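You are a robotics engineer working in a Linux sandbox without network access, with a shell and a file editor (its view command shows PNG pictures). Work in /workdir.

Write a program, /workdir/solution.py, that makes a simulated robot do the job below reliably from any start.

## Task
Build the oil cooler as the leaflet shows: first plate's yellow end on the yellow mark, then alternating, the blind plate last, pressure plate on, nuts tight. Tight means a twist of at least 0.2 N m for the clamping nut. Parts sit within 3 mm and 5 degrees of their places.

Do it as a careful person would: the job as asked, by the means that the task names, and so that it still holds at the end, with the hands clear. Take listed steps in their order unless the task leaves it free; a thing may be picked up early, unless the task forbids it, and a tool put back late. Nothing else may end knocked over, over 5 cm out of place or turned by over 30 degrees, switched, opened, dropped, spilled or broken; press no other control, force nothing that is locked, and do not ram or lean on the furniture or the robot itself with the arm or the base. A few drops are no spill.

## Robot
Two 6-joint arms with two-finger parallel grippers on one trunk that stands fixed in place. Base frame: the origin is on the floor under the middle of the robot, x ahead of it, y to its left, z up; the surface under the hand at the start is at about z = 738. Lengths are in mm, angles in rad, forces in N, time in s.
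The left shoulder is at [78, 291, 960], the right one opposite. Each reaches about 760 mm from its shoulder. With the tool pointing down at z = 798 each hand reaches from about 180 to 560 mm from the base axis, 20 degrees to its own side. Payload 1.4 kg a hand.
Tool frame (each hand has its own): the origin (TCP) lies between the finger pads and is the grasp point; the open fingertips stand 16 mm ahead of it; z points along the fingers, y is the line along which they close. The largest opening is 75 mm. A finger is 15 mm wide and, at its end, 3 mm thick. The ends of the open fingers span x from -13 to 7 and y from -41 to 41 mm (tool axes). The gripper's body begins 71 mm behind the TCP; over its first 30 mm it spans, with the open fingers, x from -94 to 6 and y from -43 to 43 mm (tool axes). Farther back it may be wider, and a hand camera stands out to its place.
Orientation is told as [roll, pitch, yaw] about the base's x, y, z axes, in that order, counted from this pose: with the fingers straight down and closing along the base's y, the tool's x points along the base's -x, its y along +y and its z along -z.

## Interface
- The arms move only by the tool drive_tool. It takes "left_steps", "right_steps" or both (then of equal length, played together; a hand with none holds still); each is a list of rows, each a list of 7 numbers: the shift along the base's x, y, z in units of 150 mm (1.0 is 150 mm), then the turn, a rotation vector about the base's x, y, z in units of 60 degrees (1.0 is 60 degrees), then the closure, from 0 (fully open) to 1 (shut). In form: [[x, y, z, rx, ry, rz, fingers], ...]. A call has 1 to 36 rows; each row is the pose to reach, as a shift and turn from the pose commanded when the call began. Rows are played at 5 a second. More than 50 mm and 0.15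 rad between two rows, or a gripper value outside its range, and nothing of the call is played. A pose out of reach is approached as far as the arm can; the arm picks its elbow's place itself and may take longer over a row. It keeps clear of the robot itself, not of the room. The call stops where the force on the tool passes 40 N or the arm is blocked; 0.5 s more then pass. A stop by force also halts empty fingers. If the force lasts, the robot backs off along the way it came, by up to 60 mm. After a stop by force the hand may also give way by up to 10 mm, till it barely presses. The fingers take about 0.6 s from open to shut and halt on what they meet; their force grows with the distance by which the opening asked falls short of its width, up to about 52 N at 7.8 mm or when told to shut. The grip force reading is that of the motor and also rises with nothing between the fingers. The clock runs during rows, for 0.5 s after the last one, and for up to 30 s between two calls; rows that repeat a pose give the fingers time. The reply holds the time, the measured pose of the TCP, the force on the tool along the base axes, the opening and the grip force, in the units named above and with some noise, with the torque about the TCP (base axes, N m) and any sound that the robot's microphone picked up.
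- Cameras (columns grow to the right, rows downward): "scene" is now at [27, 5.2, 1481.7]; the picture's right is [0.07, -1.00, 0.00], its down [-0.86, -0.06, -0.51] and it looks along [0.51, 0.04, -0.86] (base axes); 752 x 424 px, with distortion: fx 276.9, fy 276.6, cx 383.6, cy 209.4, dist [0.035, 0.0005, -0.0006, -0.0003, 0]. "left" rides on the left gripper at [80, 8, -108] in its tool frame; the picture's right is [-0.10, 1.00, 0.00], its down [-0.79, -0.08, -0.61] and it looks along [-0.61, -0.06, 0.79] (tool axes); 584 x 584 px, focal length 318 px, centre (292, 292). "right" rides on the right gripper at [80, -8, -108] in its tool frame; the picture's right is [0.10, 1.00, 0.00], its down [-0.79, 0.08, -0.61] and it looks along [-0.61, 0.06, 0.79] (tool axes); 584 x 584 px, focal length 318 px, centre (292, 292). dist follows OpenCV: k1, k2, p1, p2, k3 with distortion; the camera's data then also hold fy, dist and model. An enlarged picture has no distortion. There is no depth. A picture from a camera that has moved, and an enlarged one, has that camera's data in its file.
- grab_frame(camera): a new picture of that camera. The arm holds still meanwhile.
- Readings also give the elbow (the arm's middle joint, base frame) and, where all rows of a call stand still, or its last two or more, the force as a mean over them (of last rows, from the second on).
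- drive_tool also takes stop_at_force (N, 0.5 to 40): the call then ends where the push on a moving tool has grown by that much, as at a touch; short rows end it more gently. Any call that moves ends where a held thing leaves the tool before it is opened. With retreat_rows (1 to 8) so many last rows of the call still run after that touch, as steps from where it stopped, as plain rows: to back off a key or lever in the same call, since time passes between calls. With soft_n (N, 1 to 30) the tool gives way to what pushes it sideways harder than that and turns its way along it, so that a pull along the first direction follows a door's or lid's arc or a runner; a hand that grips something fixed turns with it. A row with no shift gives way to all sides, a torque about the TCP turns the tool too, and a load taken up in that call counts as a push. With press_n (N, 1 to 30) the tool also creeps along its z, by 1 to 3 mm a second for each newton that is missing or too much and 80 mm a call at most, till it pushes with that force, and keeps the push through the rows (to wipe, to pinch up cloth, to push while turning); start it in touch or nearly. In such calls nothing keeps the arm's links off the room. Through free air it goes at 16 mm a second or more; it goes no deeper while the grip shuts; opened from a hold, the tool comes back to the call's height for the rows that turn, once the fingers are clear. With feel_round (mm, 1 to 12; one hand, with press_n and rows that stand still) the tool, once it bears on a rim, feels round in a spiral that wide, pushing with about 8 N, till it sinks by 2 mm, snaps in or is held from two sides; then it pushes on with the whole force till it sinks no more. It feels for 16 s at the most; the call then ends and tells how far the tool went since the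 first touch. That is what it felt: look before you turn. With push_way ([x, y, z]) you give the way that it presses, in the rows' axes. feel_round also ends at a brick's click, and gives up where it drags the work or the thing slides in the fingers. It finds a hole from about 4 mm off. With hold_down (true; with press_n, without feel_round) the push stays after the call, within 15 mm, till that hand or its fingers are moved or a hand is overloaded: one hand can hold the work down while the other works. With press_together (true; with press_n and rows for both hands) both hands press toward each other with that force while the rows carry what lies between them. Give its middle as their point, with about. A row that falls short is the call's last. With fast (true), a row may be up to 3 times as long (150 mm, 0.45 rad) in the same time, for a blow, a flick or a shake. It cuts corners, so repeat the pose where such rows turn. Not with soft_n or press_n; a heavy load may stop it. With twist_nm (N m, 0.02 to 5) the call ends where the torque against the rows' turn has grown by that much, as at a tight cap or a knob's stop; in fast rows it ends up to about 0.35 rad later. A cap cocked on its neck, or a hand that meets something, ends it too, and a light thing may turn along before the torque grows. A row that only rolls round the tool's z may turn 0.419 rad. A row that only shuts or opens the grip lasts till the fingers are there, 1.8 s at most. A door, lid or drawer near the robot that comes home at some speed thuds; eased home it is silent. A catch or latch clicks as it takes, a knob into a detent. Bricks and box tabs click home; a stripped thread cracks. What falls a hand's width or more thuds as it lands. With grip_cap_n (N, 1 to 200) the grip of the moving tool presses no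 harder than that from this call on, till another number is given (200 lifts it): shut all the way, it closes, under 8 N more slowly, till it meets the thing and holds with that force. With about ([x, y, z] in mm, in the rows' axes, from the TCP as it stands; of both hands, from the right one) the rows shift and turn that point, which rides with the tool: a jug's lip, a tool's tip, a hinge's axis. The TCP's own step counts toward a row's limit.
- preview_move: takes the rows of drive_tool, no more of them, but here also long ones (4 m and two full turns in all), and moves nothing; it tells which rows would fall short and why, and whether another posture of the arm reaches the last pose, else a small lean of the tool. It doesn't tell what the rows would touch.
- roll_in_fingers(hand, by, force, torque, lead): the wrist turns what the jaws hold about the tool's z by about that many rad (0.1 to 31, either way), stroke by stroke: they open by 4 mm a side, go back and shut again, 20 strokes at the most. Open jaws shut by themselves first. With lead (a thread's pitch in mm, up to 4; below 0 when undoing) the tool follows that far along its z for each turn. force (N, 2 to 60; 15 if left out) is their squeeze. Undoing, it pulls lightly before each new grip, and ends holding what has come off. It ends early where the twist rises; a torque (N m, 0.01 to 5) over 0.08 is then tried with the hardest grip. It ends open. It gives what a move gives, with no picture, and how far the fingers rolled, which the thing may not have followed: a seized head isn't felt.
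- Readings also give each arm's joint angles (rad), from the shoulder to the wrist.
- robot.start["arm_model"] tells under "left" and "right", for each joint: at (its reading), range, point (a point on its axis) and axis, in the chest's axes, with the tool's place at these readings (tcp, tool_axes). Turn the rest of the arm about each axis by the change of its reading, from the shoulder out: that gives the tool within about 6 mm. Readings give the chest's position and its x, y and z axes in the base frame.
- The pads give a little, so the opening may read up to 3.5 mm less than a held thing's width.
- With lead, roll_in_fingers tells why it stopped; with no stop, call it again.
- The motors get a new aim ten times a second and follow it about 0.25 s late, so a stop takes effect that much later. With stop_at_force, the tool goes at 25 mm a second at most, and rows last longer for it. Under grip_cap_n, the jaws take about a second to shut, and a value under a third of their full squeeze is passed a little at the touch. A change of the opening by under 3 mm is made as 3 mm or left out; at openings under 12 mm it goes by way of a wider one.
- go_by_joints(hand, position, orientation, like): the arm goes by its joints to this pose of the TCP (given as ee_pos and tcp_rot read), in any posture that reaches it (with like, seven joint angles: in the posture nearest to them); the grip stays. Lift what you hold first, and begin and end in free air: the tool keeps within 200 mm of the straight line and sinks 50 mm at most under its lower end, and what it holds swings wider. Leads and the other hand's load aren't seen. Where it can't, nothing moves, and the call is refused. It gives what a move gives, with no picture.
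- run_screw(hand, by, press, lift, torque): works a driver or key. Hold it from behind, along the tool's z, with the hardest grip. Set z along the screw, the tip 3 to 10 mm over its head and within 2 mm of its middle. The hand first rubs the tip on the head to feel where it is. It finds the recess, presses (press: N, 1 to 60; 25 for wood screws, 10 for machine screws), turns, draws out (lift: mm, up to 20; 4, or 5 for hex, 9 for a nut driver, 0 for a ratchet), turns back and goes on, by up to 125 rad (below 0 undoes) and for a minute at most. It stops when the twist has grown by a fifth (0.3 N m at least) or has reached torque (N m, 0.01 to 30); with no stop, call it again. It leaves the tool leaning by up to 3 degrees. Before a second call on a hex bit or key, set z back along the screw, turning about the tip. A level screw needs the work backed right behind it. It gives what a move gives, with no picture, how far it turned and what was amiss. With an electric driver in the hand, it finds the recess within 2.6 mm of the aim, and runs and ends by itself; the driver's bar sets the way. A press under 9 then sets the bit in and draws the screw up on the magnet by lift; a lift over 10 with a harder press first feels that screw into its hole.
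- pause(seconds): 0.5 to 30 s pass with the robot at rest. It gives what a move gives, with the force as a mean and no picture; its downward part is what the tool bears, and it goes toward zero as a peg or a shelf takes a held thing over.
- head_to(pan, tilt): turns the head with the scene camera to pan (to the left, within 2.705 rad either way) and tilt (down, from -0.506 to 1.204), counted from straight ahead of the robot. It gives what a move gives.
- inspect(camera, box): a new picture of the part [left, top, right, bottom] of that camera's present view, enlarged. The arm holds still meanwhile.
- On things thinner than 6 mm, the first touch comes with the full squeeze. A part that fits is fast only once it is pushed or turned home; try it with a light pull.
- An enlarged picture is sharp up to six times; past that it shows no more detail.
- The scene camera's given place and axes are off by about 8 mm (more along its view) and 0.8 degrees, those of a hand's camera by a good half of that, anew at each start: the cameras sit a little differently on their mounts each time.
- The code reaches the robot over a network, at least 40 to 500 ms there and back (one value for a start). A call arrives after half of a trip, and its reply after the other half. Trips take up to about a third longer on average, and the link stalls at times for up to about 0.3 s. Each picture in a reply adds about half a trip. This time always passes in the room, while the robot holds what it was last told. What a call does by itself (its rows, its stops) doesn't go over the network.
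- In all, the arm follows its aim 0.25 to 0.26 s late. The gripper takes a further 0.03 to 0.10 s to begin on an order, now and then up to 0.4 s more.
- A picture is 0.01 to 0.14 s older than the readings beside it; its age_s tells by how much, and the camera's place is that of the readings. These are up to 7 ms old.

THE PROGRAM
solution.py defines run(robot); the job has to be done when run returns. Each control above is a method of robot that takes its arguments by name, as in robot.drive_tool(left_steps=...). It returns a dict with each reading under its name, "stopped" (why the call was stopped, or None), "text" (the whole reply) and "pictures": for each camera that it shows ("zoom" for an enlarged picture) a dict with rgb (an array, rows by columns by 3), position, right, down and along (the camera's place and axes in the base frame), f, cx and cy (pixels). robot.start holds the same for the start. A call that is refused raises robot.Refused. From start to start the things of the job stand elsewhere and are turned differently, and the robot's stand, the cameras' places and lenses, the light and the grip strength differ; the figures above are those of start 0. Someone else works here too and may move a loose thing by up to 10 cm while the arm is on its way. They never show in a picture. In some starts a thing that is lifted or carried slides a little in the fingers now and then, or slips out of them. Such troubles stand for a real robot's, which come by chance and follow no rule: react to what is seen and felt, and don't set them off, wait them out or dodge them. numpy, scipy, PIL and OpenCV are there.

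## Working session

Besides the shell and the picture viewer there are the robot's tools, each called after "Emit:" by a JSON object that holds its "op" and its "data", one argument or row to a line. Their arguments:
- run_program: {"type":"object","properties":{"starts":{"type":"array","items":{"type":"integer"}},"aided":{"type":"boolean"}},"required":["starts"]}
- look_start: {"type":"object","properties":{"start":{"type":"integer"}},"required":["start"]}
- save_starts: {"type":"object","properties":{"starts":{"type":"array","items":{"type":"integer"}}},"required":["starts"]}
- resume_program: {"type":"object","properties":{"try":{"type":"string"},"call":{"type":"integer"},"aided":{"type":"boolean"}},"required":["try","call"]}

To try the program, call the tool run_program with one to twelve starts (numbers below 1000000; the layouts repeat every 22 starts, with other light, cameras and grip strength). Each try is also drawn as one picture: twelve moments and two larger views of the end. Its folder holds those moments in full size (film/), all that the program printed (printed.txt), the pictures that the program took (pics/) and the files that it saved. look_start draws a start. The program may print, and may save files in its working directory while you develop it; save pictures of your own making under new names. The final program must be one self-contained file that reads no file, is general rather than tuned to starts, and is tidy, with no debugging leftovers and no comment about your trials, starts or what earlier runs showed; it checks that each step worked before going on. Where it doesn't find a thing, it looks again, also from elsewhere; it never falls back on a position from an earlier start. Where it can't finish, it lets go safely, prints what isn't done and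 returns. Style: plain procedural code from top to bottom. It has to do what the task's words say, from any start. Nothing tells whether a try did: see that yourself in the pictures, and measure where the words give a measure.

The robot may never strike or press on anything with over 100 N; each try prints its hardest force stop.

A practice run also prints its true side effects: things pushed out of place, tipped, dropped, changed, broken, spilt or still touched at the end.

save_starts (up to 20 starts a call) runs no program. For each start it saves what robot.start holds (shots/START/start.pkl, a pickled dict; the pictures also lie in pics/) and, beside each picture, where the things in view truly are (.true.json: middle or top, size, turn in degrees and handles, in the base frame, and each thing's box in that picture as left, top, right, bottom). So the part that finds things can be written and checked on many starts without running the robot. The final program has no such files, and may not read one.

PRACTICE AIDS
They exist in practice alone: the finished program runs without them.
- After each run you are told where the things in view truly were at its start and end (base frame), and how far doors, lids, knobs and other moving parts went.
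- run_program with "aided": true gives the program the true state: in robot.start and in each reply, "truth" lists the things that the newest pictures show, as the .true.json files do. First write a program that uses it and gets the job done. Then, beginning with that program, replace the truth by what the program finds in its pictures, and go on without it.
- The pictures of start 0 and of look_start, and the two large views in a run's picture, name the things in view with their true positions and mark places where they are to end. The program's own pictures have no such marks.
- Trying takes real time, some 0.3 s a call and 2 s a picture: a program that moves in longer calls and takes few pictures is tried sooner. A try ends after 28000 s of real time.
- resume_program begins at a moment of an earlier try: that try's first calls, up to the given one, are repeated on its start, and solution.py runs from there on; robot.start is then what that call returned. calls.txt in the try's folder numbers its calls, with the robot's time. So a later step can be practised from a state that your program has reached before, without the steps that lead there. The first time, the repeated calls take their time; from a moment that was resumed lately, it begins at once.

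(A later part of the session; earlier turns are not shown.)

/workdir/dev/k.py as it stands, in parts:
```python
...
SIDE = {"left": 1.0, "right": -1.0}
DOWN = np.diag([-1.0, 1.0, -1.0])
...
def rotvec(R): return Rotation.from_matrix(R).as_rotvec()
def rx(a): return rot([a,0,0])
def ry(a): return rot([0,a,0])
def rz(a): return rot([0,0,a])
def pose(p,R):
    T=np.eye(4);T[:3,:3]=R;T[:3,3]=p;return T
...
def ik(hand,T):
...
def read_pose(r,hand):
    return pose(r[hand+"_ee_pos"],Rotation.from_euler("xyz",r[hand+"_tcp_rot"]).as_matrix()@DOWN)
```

View /workdir/dev/a.png

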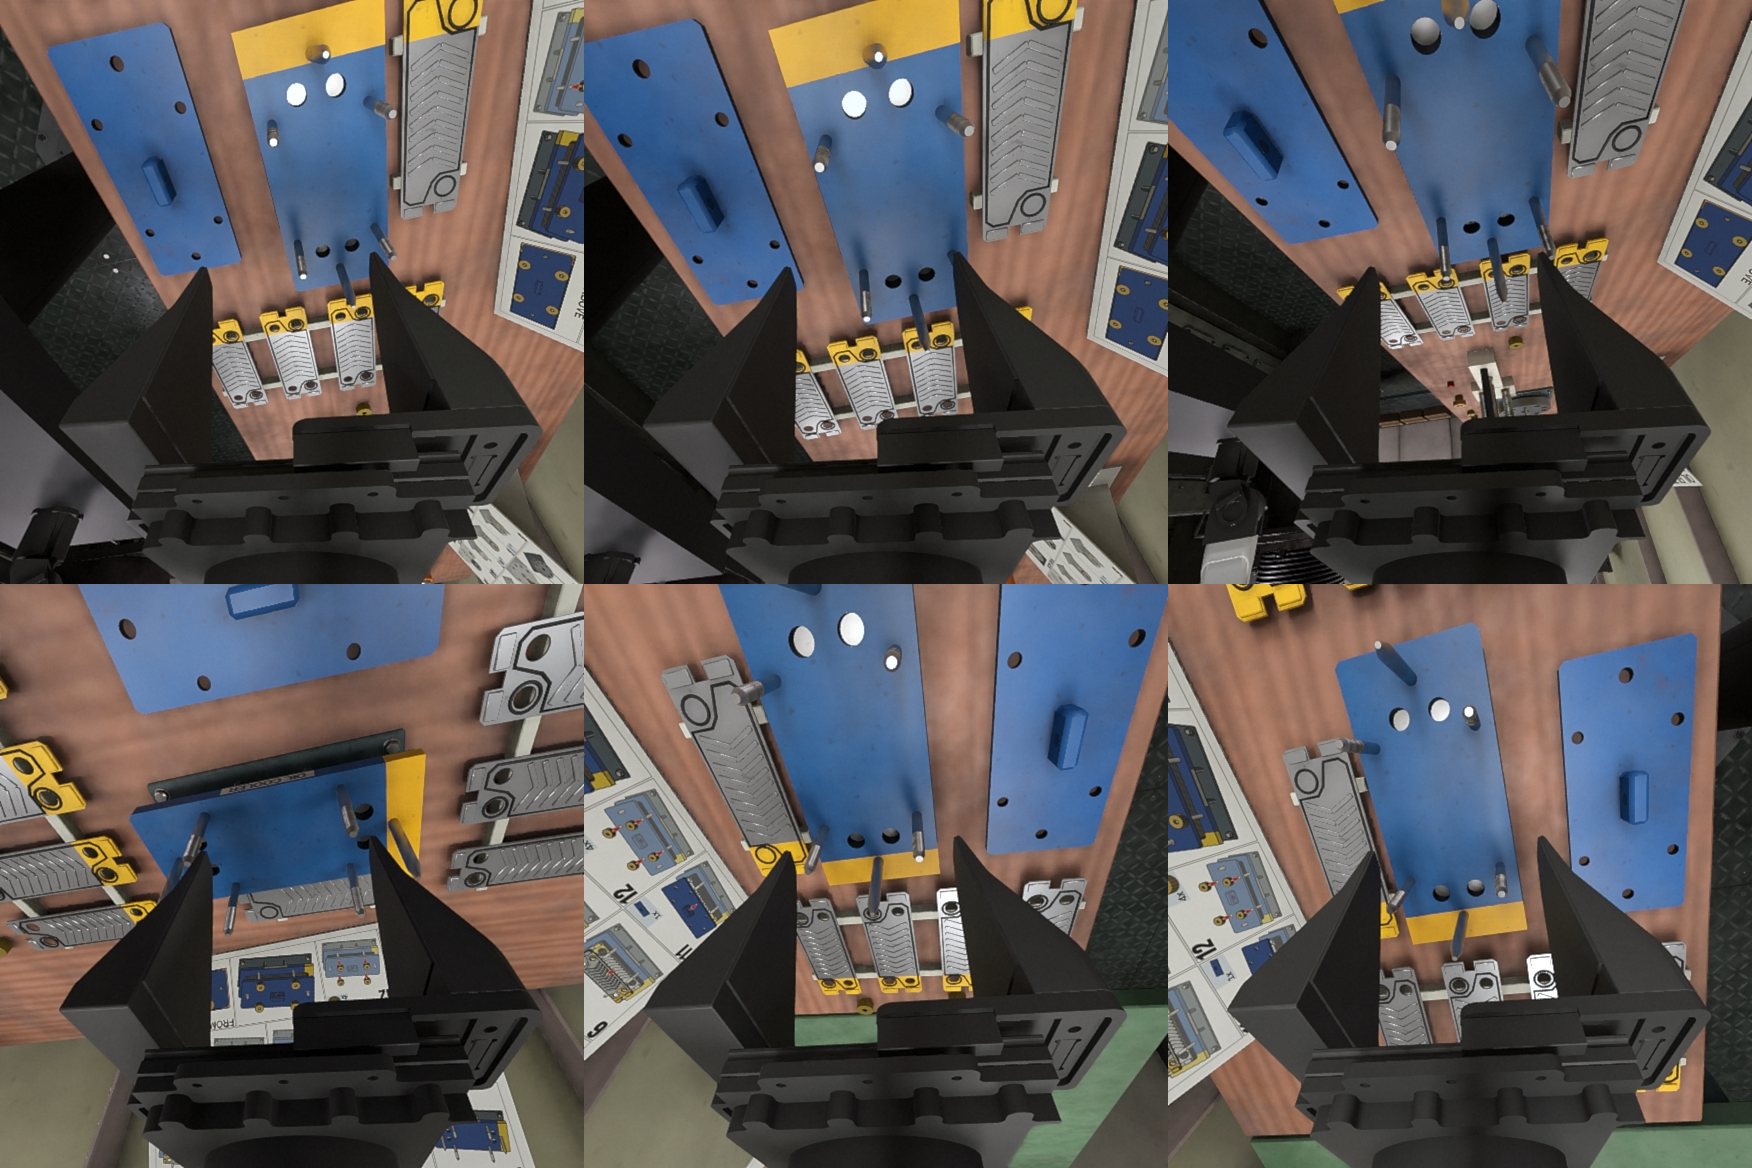

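View /workdir/dev/b.png

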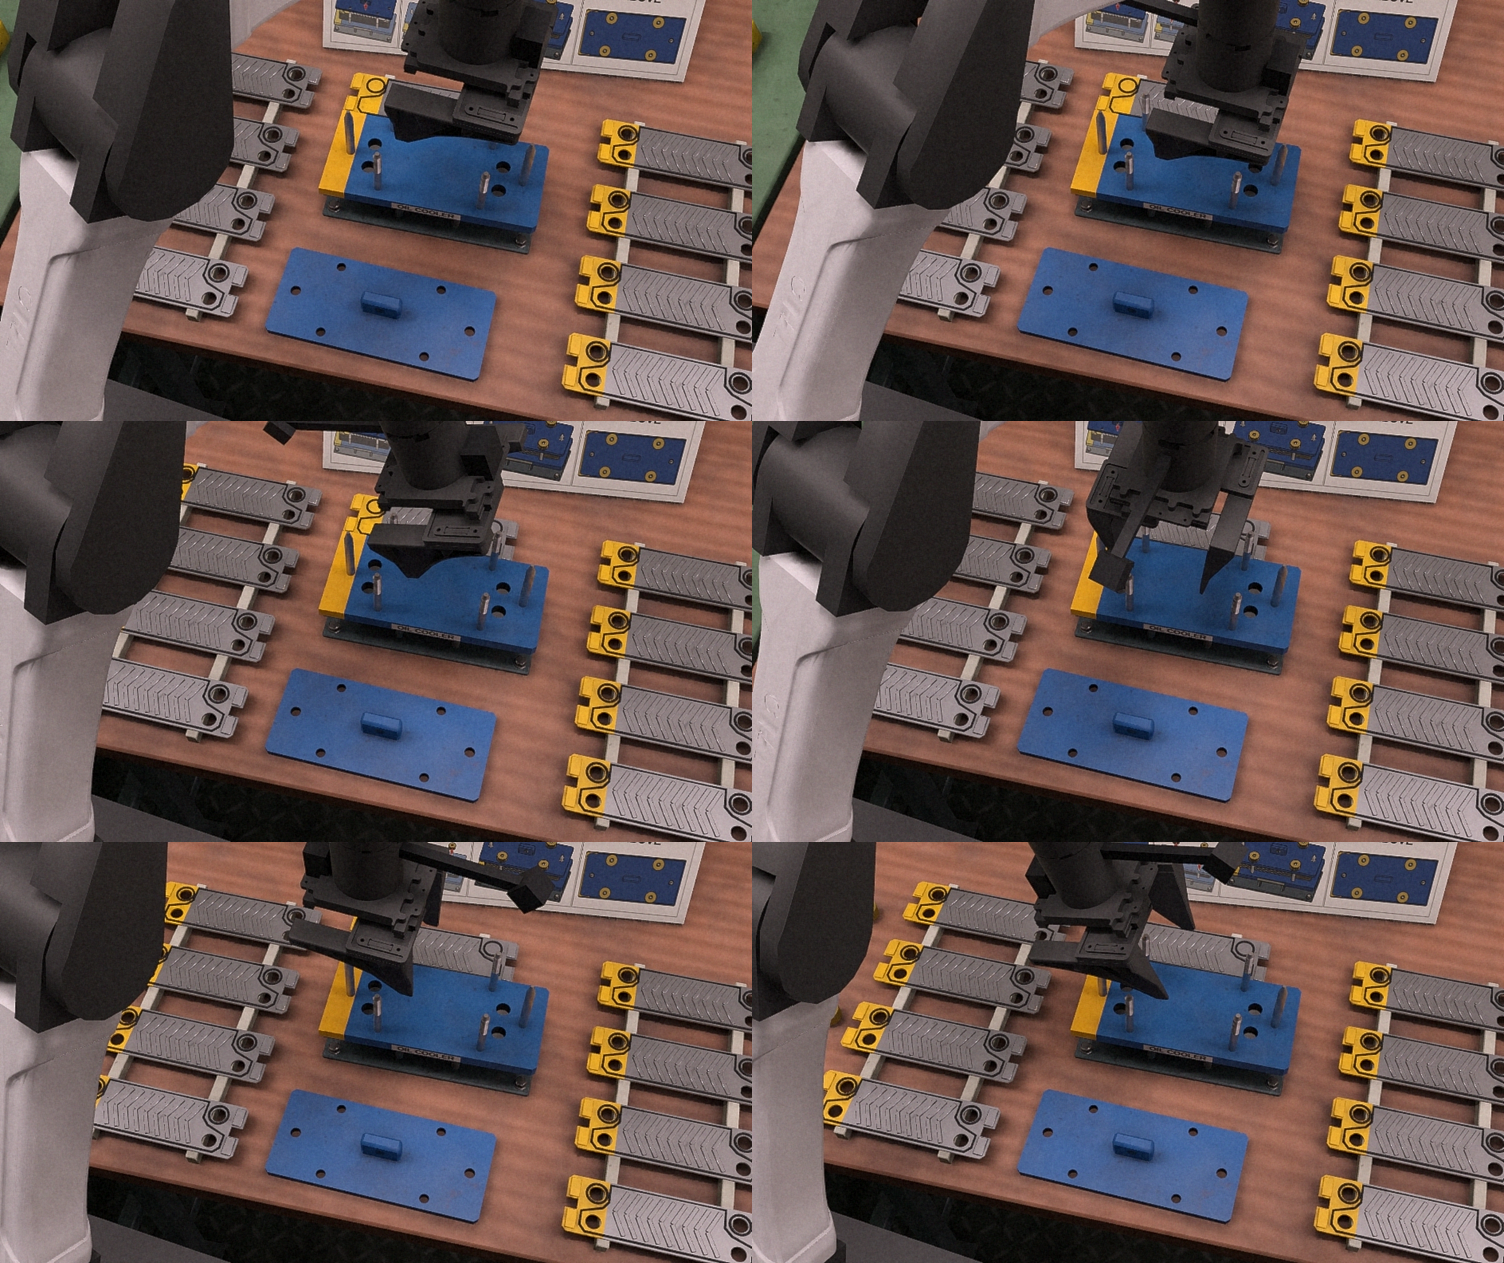

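```bash
cd /workdir; cat > dev/h.py <<'E'
import pickle,os,time
LOG=[]
st={}
def go(h,T,g=0.0,tag='',**kw):
    robot=st['robot']
    C=read_pose(st['r'],h)
    d=T[:3,3]-C[:3,3];w=rotvec(T[:3,:3]@C[:3,:3].T)
    n=int(max(1,np.ceil(np.linalg.norm(d)/30),np.ceil(np.linalg.norm(w)/.12)))
    rows=[list(d*(i+1)/n/150)+list(w*(i+1)/n/np.radians(60))+[g] for i in range(n)]
    r=robot.drive_tool(**{h+'_steps':rows},**kw);st['r']=r
    M=read_pose(r,h)
    print(tag,h,n,'t',r['time_s'],'err',np.round(M[:3,3]-T[:3,3],1),np.round(np.degrees(rotvec(M[:3,:3]@T[:3,:3].T)),2),'F',r[h+'_ft_force'],r['stopped'],'dq',np.round(np.array(r[h+'_joint angles'])-ik(h,T)[0],3),round(ik(h,T)[1]))
    return r
def go2(h,T,g=0.0):
    go(h,T,g);return go(h,T,g)
def pic(cam,box=None,tag=''):
    robot=st['robot']
    r=robot.grab_frame(camera=cam) if box is None else robot.inspect(camera=cam,box=[int(b) for b in box])
    p=list(r['pictures'].values())[0]
    LOG.append(dict(cam=cam,tag=tag,r={k:v for k,v in st['r'].items() if k!='pictures'},p=p,truth=r.get('truth')))
    return p
def proj(p,X):
    d=np.asarray(X,float)-p['position']
    return np.stack([d@p['right'],d@p['down']],-1)/(d@p['along'])[...,None]*p['f']+[p['cx'],p['cy']]
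def tool(yaw,ph=0,th=0): return rz(np.radians(yaw))@DOWN@rx(np.radians(th))@ry(np.radians(ph))
def camat(h,X,dist,R):
    al=R@np.array([-.61,-.06*SIDE[h],.79])
    return pose(np.array(X)-al*dist-R@[80,8*SIDE[h],-108],R)
E
cat > dev/exp2.py <<'E'
def run(robot):
    st['r']=robot.start;st['robot']=robot
    h='left'
    go2(h,pose([250,480,1000],tool(0)))
    s=pic('scene')
    for tag,X in (('base',[475,155,800]),('press',[340,140,750]),('plate',[354,-138,757]),('blind',[592,168,757]),('nut',[551,-292,750])):
        u=proj(s,X);pic('scene',[u[0]-62,u[1]-35,u[0]+62,u[1]+35],tag)
    def shots(tag,X,dist,R,half):
        T=camat(h,X,dist,R)
        T[:3,3]+=R@np.array([-.79,0,-.61])*dist*0.35
        go2(h,T)
        p=pic(h,None,tag);u=proj(p,X)
        u=np.clip(u,half,584-half)
        pic(h,[u[0]-half,u[1]-half,u[0]+half,u[1]+half],tag+'z')
    shots('plate',[303,372,757],230,tool(0,18),170)
    shots('nut',[390,506,750],190,tool(0,18),50)
    shots('nut',[390,506,750],190,tool(0,-30),50)
    go(h,pose([340,300,950],tool(0)))
    shots('press',[340,140,750],270,tool(0,18),170)
    shots('press',[340,140,750],250,tool(0,-20),170)
    shots('base',[475,155,790],260,tool(0,-25),170)
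    shots('base',[475,155,800],280,tool(0,-45),170)
    shots('base',[475,155,790],280,tool(-45,-20),170)
    shots('base',[475,155,790],280,tool(-90,-10),170)
    shots('base',[475,155,790],280,tool(-90,18),170)
    go(h,pose([400,200,950],tool(0)))
    shots('base',[475,155,790],280,tool(45,-20),170)
    shots('base',[475,155,790],280,tool(90,0),170)
    # fingers, from the scene camera
    for R,g in ((tool(90,0,-55),0),(tool(90,0,-55),1),(tool(0,-55),0),(tool(0,-55),1)):
        go2(h,pose([480,120,1020],R),g)
        u=proj(s,read_pose(st['r'],h)[:3,3]+R@[-20,0,-50]);pic('scene',[u[0]-100,u[1]-56,u[0]+100,u[1]+56],'finger')
        pic(h,[192,180,392,380],'tips')
    pickle.dump(LOG,open('log.pkl','wb'))
E
cat dev/k.py dev/h.py dev/exp2.py > solution.py; python3 - <<'E'
exec(open('/workdir/solution.py').read())
print(tool(90,0,-55)[:,2],tool(0,-55)[:,2])
for R in (tool(90,0,-55),tool(0,-55),tool(90,0,55)):print(ik('left',pose([480,120,1020],R)))
E
```

```text
[-8.19152044e-01  1.81888292e-16 -5.73576436e-01] [ 0.81915204  0.         -0.57357644]
(array([0.23980061, 1.25722991, 0.        , 0.24020367, 2.59038334,
       1.37499161, 1.71013012]), np.float64(-127.84367321353966))
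(array([0.52745316, 0.11046155, 0.        , 1.79733333, 0.34401513,
       1.99578153, 0.32244832]), np.float64(148.61237873928224))
(array([ 0.4469126 , -0.03009484,  0.        ,  2.09402415,  0.16709343,
        1.93266653,  1.83905857]), np.float64(206.17736940078407))
```

```bash
cd /workdir; sed -i 's/tool(90,0,-55)/tool(90,0,50)/g; s/tool(0,-55)/tool(0,-50)/g' dev/exp2.py; cat dev/k.py dev/h.py dev/exp2.py > solution.py
```

```text
(no output)
```

Emit:
{"op": "run_program", "data": {
  "starts": [3],
  "aided": true
}}

```text
start 3: the program ran to its end; ended at 55 s after 74 calls; force stops 0; side effects: none; picture: runs/005_start3/film.png
truly, at the start (base frame, mm): channel plate middle [303.0, 372.0, 755.0], turned -85.0 degrees; channel plate middle [391.0, 380.0, 755.0], turned -85.0 degrees; channel plate middle [479.0, 387.0, 755.0], turned -85.0 degrees; channel plate middle [567.0, 394.0, 755.0], turned -85.0 degrees; channel plate middle [354.0, -138.0, 755.0], turned -85.0 degrees; channel plate middle [442.0, -130.0, 755.0], turned -85.0 degrees; channel plate middle [529.0, -122.0, 755.0], turned -85.0 degrees; channel plate middle [617.0, -114.0, 755.0], turned -85.0 degrees; blind plate middle [592.0, 168.0, 755.0], turned -84.0 degrees; pressure plate middle [340.0, 140.0, 756.0], turned -86.0 degrees; clamping nut middle [390.0, 506.0, 747.0], turned -86.0 degrees; clamping nut middle [531.0, 533.0, 747.0], turned -83.0 degrees; clamping nut middle [551.0, -292.0, 747.0], turned -116.0 degrees; clamping nut middle [648.0, -261.0, 747.0], turned -104.0 degrees; distance tube middle [487.0, -349.0, 821.0], turned -84.0 degrees; drive shaft middle [494.0, -407.0, 825.0], turned -84.0 degrees
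truly, at the end (base frame, mm): channel plate middle [303.0, 372.0, 755.0], turned -85.0 degrees; channel plate middle [391.0, 380.0, 755.0], turned -85.0 degrees; channel plate middle [479.0, 387.0, 755.0], turned -85.0 degrees; channel plate middle [567.0, 394.0, 755.0], turned -85.0 degrees; channel plate middle [354.0, -138.0, 755.0], turned -85.0 degrees; channel plate middle [442.0, -130.0, 755.0], turned -85.0 degrees; channel plate middle [529.0, -122.0, 755.0], turned -85.0 degrees; channel plate middle [617.0, -114.0, 755.0], turned -85.0 degrees; blind plate middle [592.0, 168.0, 755.0], turned -84.0 degrees; pressure plate middle [340.0, 140.0, 756.0], turned -86.0 degrees; clamping nut middle [390.0, 506.0, 747.0], turned -86.0 degrees; clamping nut middle [531.0, 533.0, 747.0], turned -83.0 degrees; clamping nut middle [551.0, -292.0, 747.0], turned -116.0 degrees; clamping nut middle [648.0, -261.0, 747.0], turned -104.0 degrees; distance tube middle [487.0, -349.0, 821.0], turned -84.0 degrees; drive shaft middle [494.0, -407.0, 825.0], turned -84.0 degrees
2  0.008] 117
 left 1 t 28.0 err [1.7 0.3 1.4] [-0.   -0.15 -0.17] F [-3.6, 0.1, -1.9] None dq [-0.002  0.003  0.    -0.009  0.004 -0.002 -0.004] 117
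 left 7 t 30.2 err [-0.7  2.5  3.6] [-0.31  0.17  0.47] F [-6.9, 2.0, -3.3] None dq [-0.008 -0.002  0.    -0.011  0.014 -0.007  0.   ] 34
 left 1 t 31.0 err [-0.2  0.2  0.2] [-0.2   0.39 -0.08] F [-3.2, 1.1, -0.8] None dq [-0.003  0.005  0.    -0.011  0.012 -0.005 -0.003] 34
 left 5 t 32.1 err [ 0.5 56.7 -0.5] [-19.61  -0.28  -0.75] F [-0.3, 0.5, -0.2] None dq [-0.203 -0.374  0.     0.568 -0.388 -0.286 -0.239] -29
 left 3 t 33.0 err [-0.7 55.5 -1.9] [-18.69  -0.22  -0.45] F [-7.1, 3.2, -2.4] None dq [-0.195 -0.367  0.     0.565 -0.383 -0.272 -0.225] -29
 left 14 t 36.6 err [ 1.1 -3.2 -5.6] [ 0.18  0.97 -0.52] F [2.6, -1.1, -0.2] None dq [ 0.007  0.026  0.    -0.017  0.007 -0.002  0.   ] 75
 left 8 t 38.8 err [1.4 3.  2.1] [-0.06 -0.54  0.22] F [-1.8, 1.5, -1.4] None dq [-0.007 -0.013  0.     0.01  -0.01   0.003 -0.003] 76
 left 1 t 39.6 err [-0.4  0.9  1.6] [ 0.   -0.15  0.34] F [0.8, 0.1, 1.1] None dq [ 0.    -0.004  0.     0.002  0.004  0.001  0.006] 76
 left 8 t 42.0 err [-2.1 -3.2  0.3] [ 0.11 -0.12 -0.73] F [-6.0, 0.6, -3.1] None dq [ 0.01  -0.006  0.     0.007 -0.002  0.002 -0.004] 46
 left 1 t 42.8 err [-0.3 -0.5 -0.1] [ 0.17 -0.   -0.1 ] F [-3.0, 1.1, -2.0] None dq [ 0.004 -0.001  0.    -0.     0.001  0.003  0.002] 46
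 left 8 t 45.1 err [ 2.5  1.5 -3.9] [-0.81  1.12  0.4 ] F [3.0, -1.7, 0.5] None dq [-0.011  0.015  0.    -0.01   0.008 -0.017  0.012] 186
 left 1 t 45.9 err [ 0.   0.4 -0.3] [-0.23 -0.42  0.01] F [2.1, -1.0, 0.7] None dq [-0.002 -0.004  0.     0.011 -0.016 -0.001 -0.   ] 186
 left 1 t 47.4 err [-2.1  0.2 -2.3] [ 0.4   0.32 -0.1 ] F [-0.7, 0.4, -0.5] None dq [ 0.003 -0.004  0.     0.008  0.001  0.004 -0.002] 186
 left 1 t 48.2 err [-0.8  0.3 -0.3] [ 0.23 -0.08  0.01] F [-1.6, 1.3, -1.7] None dq [ 0.001 -0.004  0.     0.004 -0.002  0.002 -0.002] 186
 left 14 t 51.7 err [1.1 0.7 6. ] [-0.89  0.09 -0.25] F [-1.5, 1.6, -0.9] None dq [-0.01  -0.003  0.    -0.02   0.016 -0.021  0.001] 129
 left 1 t 52.5 err [ 1.1 -2.1  3. ] [-0.33 -0.08 -0.28] F [-2.3, 2.3, -1.2] None dq [-0.     0.004  0.    -0.014  0.007 -0.005  0.001] 129
 left 1 t 54.0 err [ 0.8 -0.5  1.7] [ 0.29 -0.19  0.07] F [0.5, 0.1, 0.4] None dq [ 0.004  0.004  0.    -0.009  0.005  0.008 -0.   ] 129
 left 1 t 54.8 err [ 0.5  0.5 -0.3] [ 0.44 -0.02  0.13] F [0.4, 0.2, 1.7] None dq [ 0.002  0.004  0.    -0.004  0.004  0.008 -0.002] 129
```

```bash
cd /workdir; cat > dev/u.py <<'E'
import pickle,cv2,numpy as np
def load(run): return pickle.load(open(f'/workdir/runs/{run}/log.pkl','rb'))
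def sheet(ims,cols,path,scale=1,labels=None):
    h=max(i.shape[0] for i in ims);w=max(i.shape[1] for i in ims)
    rows=(len(ims)+cols-1)//cols
    g=np.zeros((rows*h,cols*w,3),np.uint8)
    for k,i in enumerate(ims):
        i=np.ascontiguousarray(i).copy()
        if i.ndim==2:i=np.dstack([i]*3)
        if labels is not None: cv2.putText(i,str(labels[k]),(4,16),0,0.5/min(1,scale*1.3),(0,255,0),1)
        g[k//cols*h:k//cols*h+i.shape[0],k%cols*w:k%cols*w+i.shape[1]]=i
    if scale!=1:g=cv2.resize(g,None,fx=scale,fy=scale,interpolation=cv2.INTER_AREA if scale<1 else cv2.INTER_CUBIC)
    cv2.imwrite(path,g[:,:,::-1])
E
cd dev; python3 - <<'E'
from u import *
L=load('005_start3')
print([(i,l['tag']) for i,l in enumerate(L)])
ix=[i for i,l in enumerate(L) if l['tag'].endswith('z')]
sheet([L[i]['p']['rgb'] for i in ix[:6]],3,'a.png',labels=ix[:6])
sheet([L[i]['p']['rgb'] for i in ix[6:]],3,'b.png',labels=ix[6:])
ix=[i for i,l in enumerate(L) if l['tag']=='finger']
sheet([(255*(L[i]['p']['rgb']/255)**.6).astype(np.uint8) for i in ix],2,'c.png',labels=ix)
E
```

```text
[(0, ''), (1, 'base'), (2, 'press'), (3, 'plate'), (4, 'blind'), (5, 'nut'), (6, 'plate'), (7, 'platez'), (8, 'nut'), (9, 'nutz'), (10, 'nut'), (11, 'nutz'), (12, 'press'), (13, 'pressz'), (14, 'press'), (15, 'pressz'), (16, 'base'), (17, 'basez'), (18, 'base'), (19, 'basez'), (20, 'base'), (21, 'basez'), (22, 'base'), (23, 'basez'), (24, 'base'), (25, 'basez'), (26, 'base'), (27, 'basez'), (28, 'base'), (29, 'basez'), (30, 'finger'), (31, 'tips'), (32, 'finger'), (33, 'tips'), (34, 'finger'), (35, 'tips'), (36, 'finger'), (37, 'tips')]
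```

View /workdir/dev/a.png

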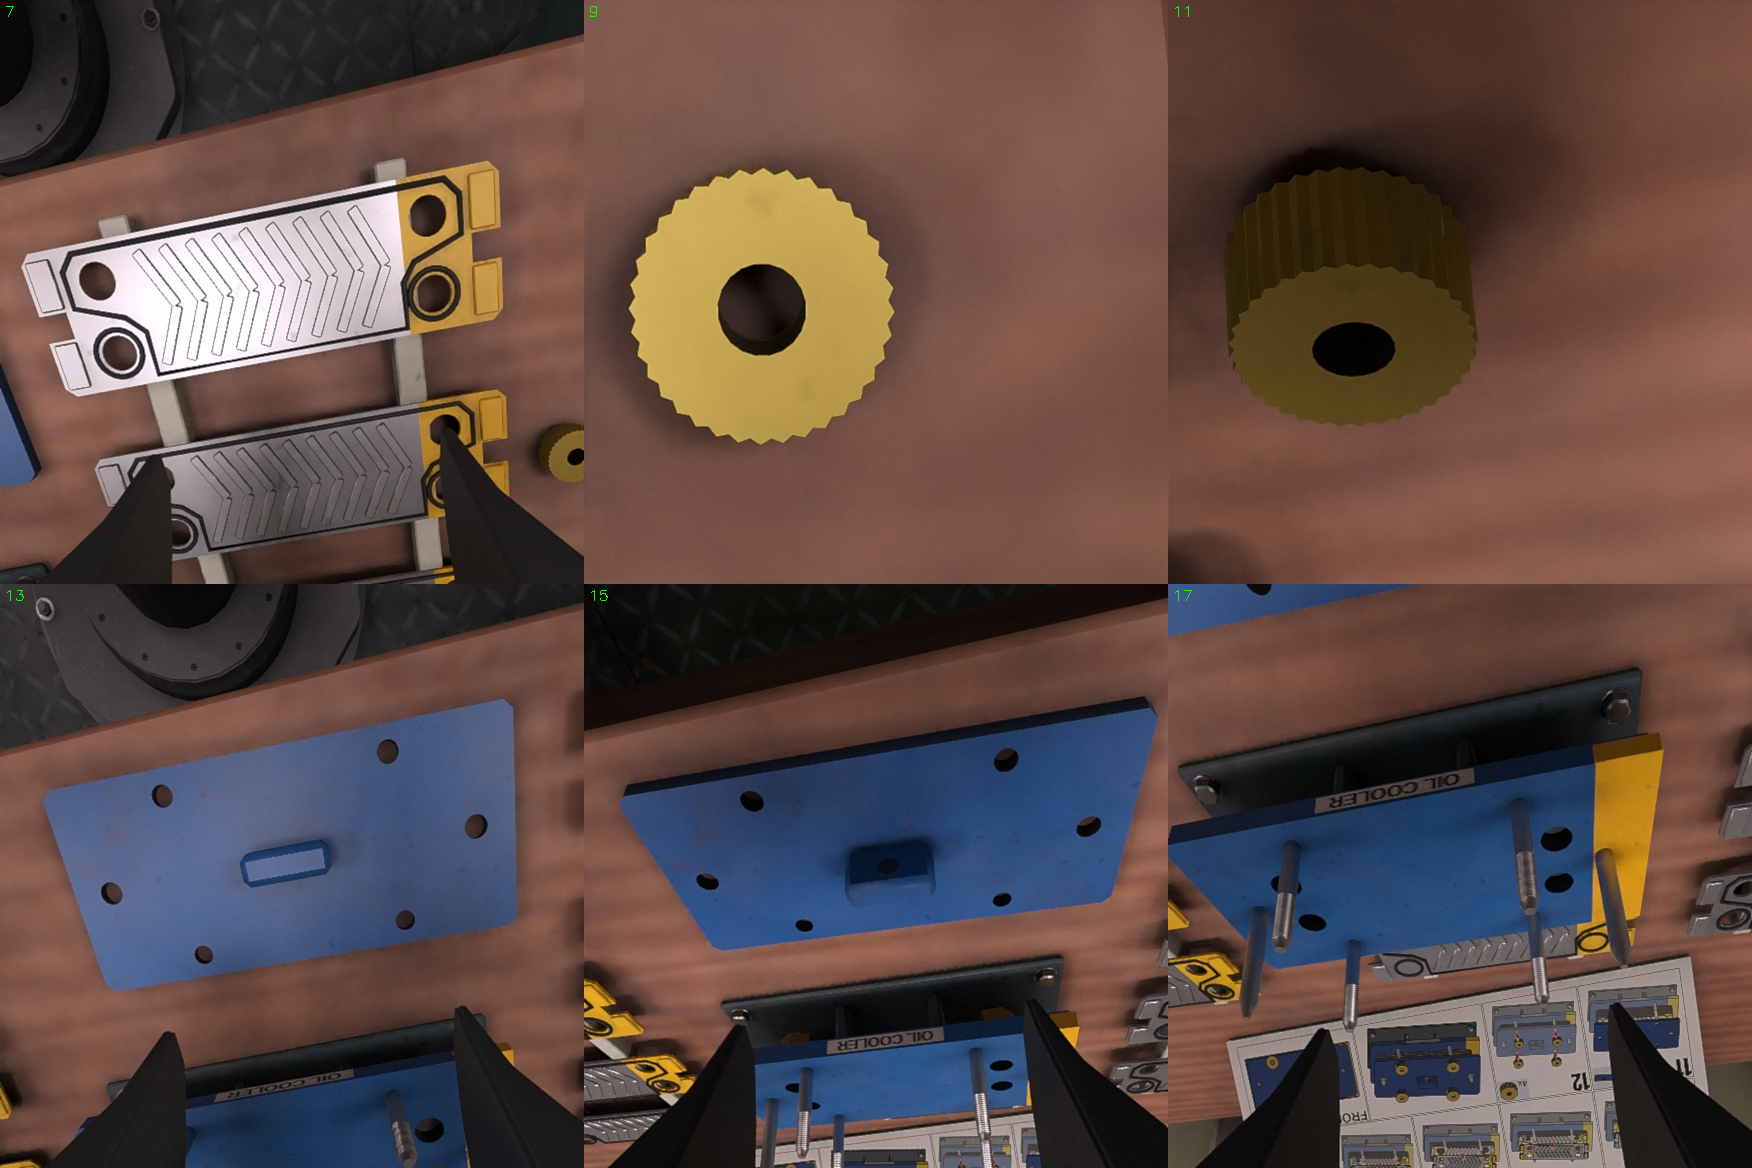

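View /workdir/dev/b.png

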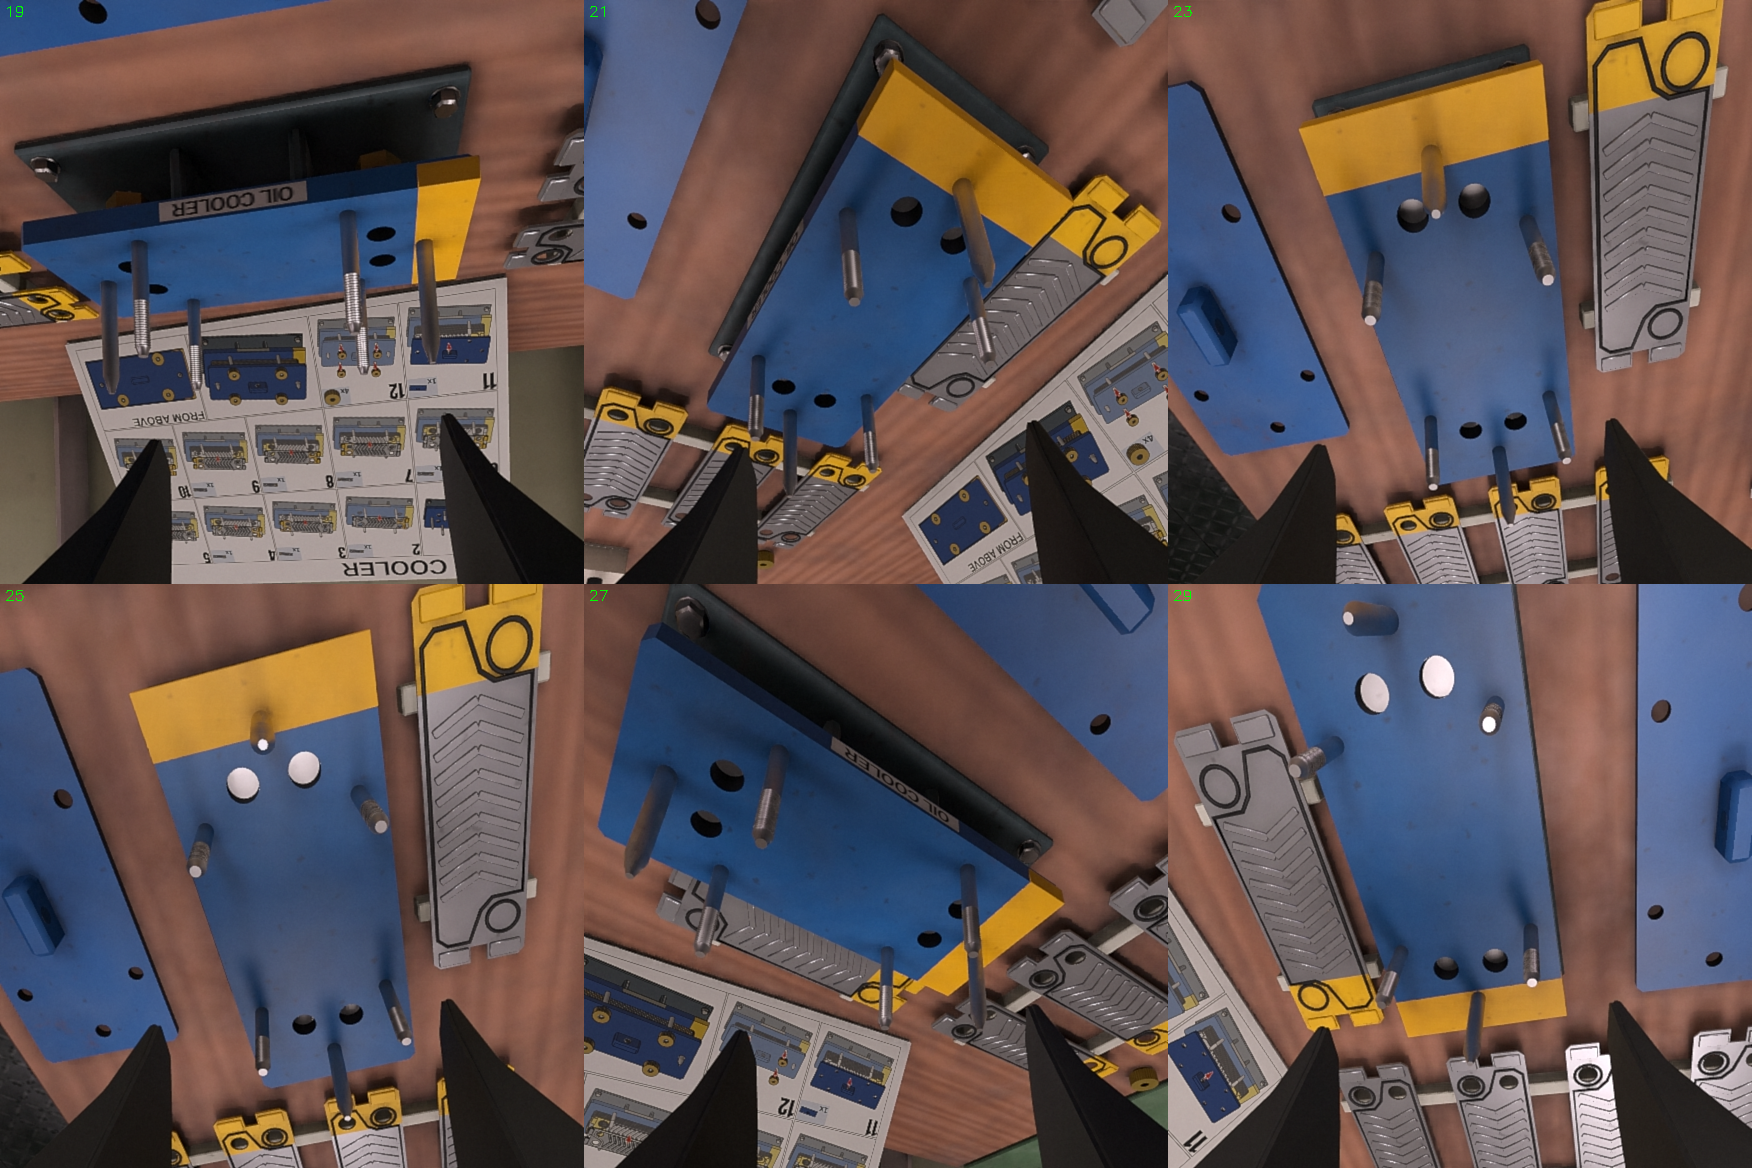

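View /workdir/dev/c.png

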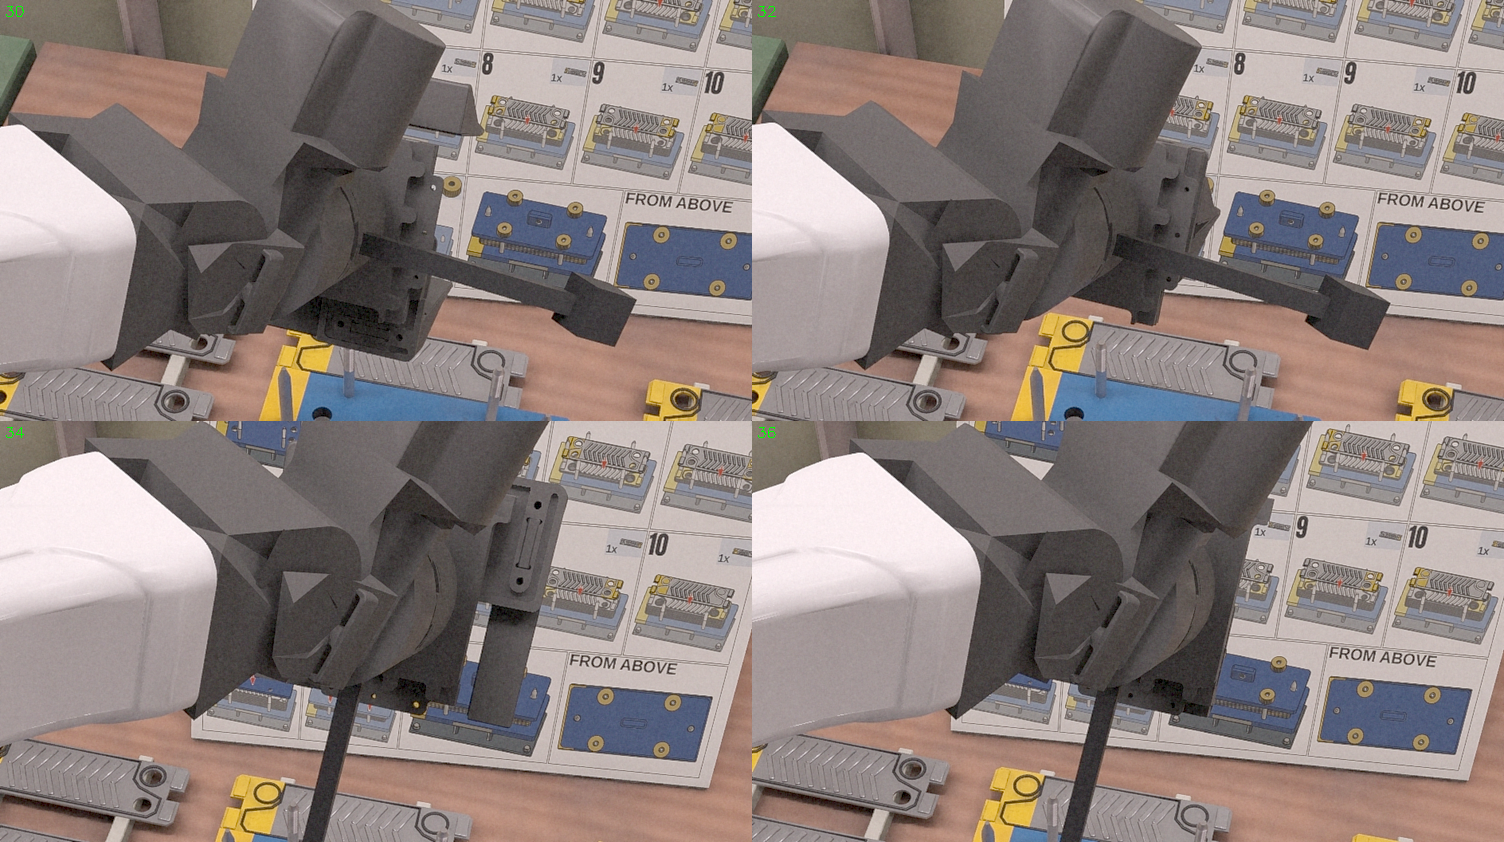

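```bash
cd /workdir; cat > dev/exp3.py <<'E'
def run(robot):
    st['r']=robot.start;st['robot']=robot
    h='left'
    go2(h,pose([250,480,1000],tool(0)))
    s=pic('scene')
    u=proj(s,[475,155,800]);pic('scene',[u[0]-62,u[1]-35,u[0]+62,u[1]+35],'sbase')
    X=np.array([400,20,1080.]);v=X+[0,50,0]-s['position'];v/=np.linalg.norm(v)
    z=np.array([0,-1.,0]);z-=v*(v@z);z/=np.linalg.norm(z)
    R1=np.stack([np.cross(-v,z),-v,z],1);R1b=np.stack([np.cross(v,z),v,z],1)
    R2=np.stack([-v,np.cross(z,-v),z],1)
    for R in (R1,R1b,R2): print(ik(h,pose(X,R)))
    go2(h,pose([350,250,1050],tool(0)))
    for R,g in ((R1b,0),(R1b,1),(R2,0),(R2,1)):
        go2(h,pose(X,R),g)
        u=proj(s,read_pose(st['r'],h)[:3,3]+R@[-20,0,-50]);pic('scene',[u[0]-110,u[1]-62,u[0]+110,u[1]+62],'finger')
        pic(h,[192,180,392,380],'tips')
    go2(h,pose([380,250,1000],tool(0)))
    rng=np.random.default_rng(0)
    for yaw,ph in ((-90,-10),(0,-20),(90,10)):
        go(h,pose([440,165,920],tool(yaw,ph)))
        for i in range(10):
            R=tool(yaw,ph)
            p=np.array([475,165,900])-R[:,0]*[25,25,0]+rng.uniform(-1,1,3)*[30,20,20]
            go(h,pose(p,R));pic(h,None,'base')
    pickle.dump(LOG,open('log.pkl','wb'))
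E
cat dev/k.py dev/h.py dev/exp3.py > solution.py
```

```text
(no output)
```

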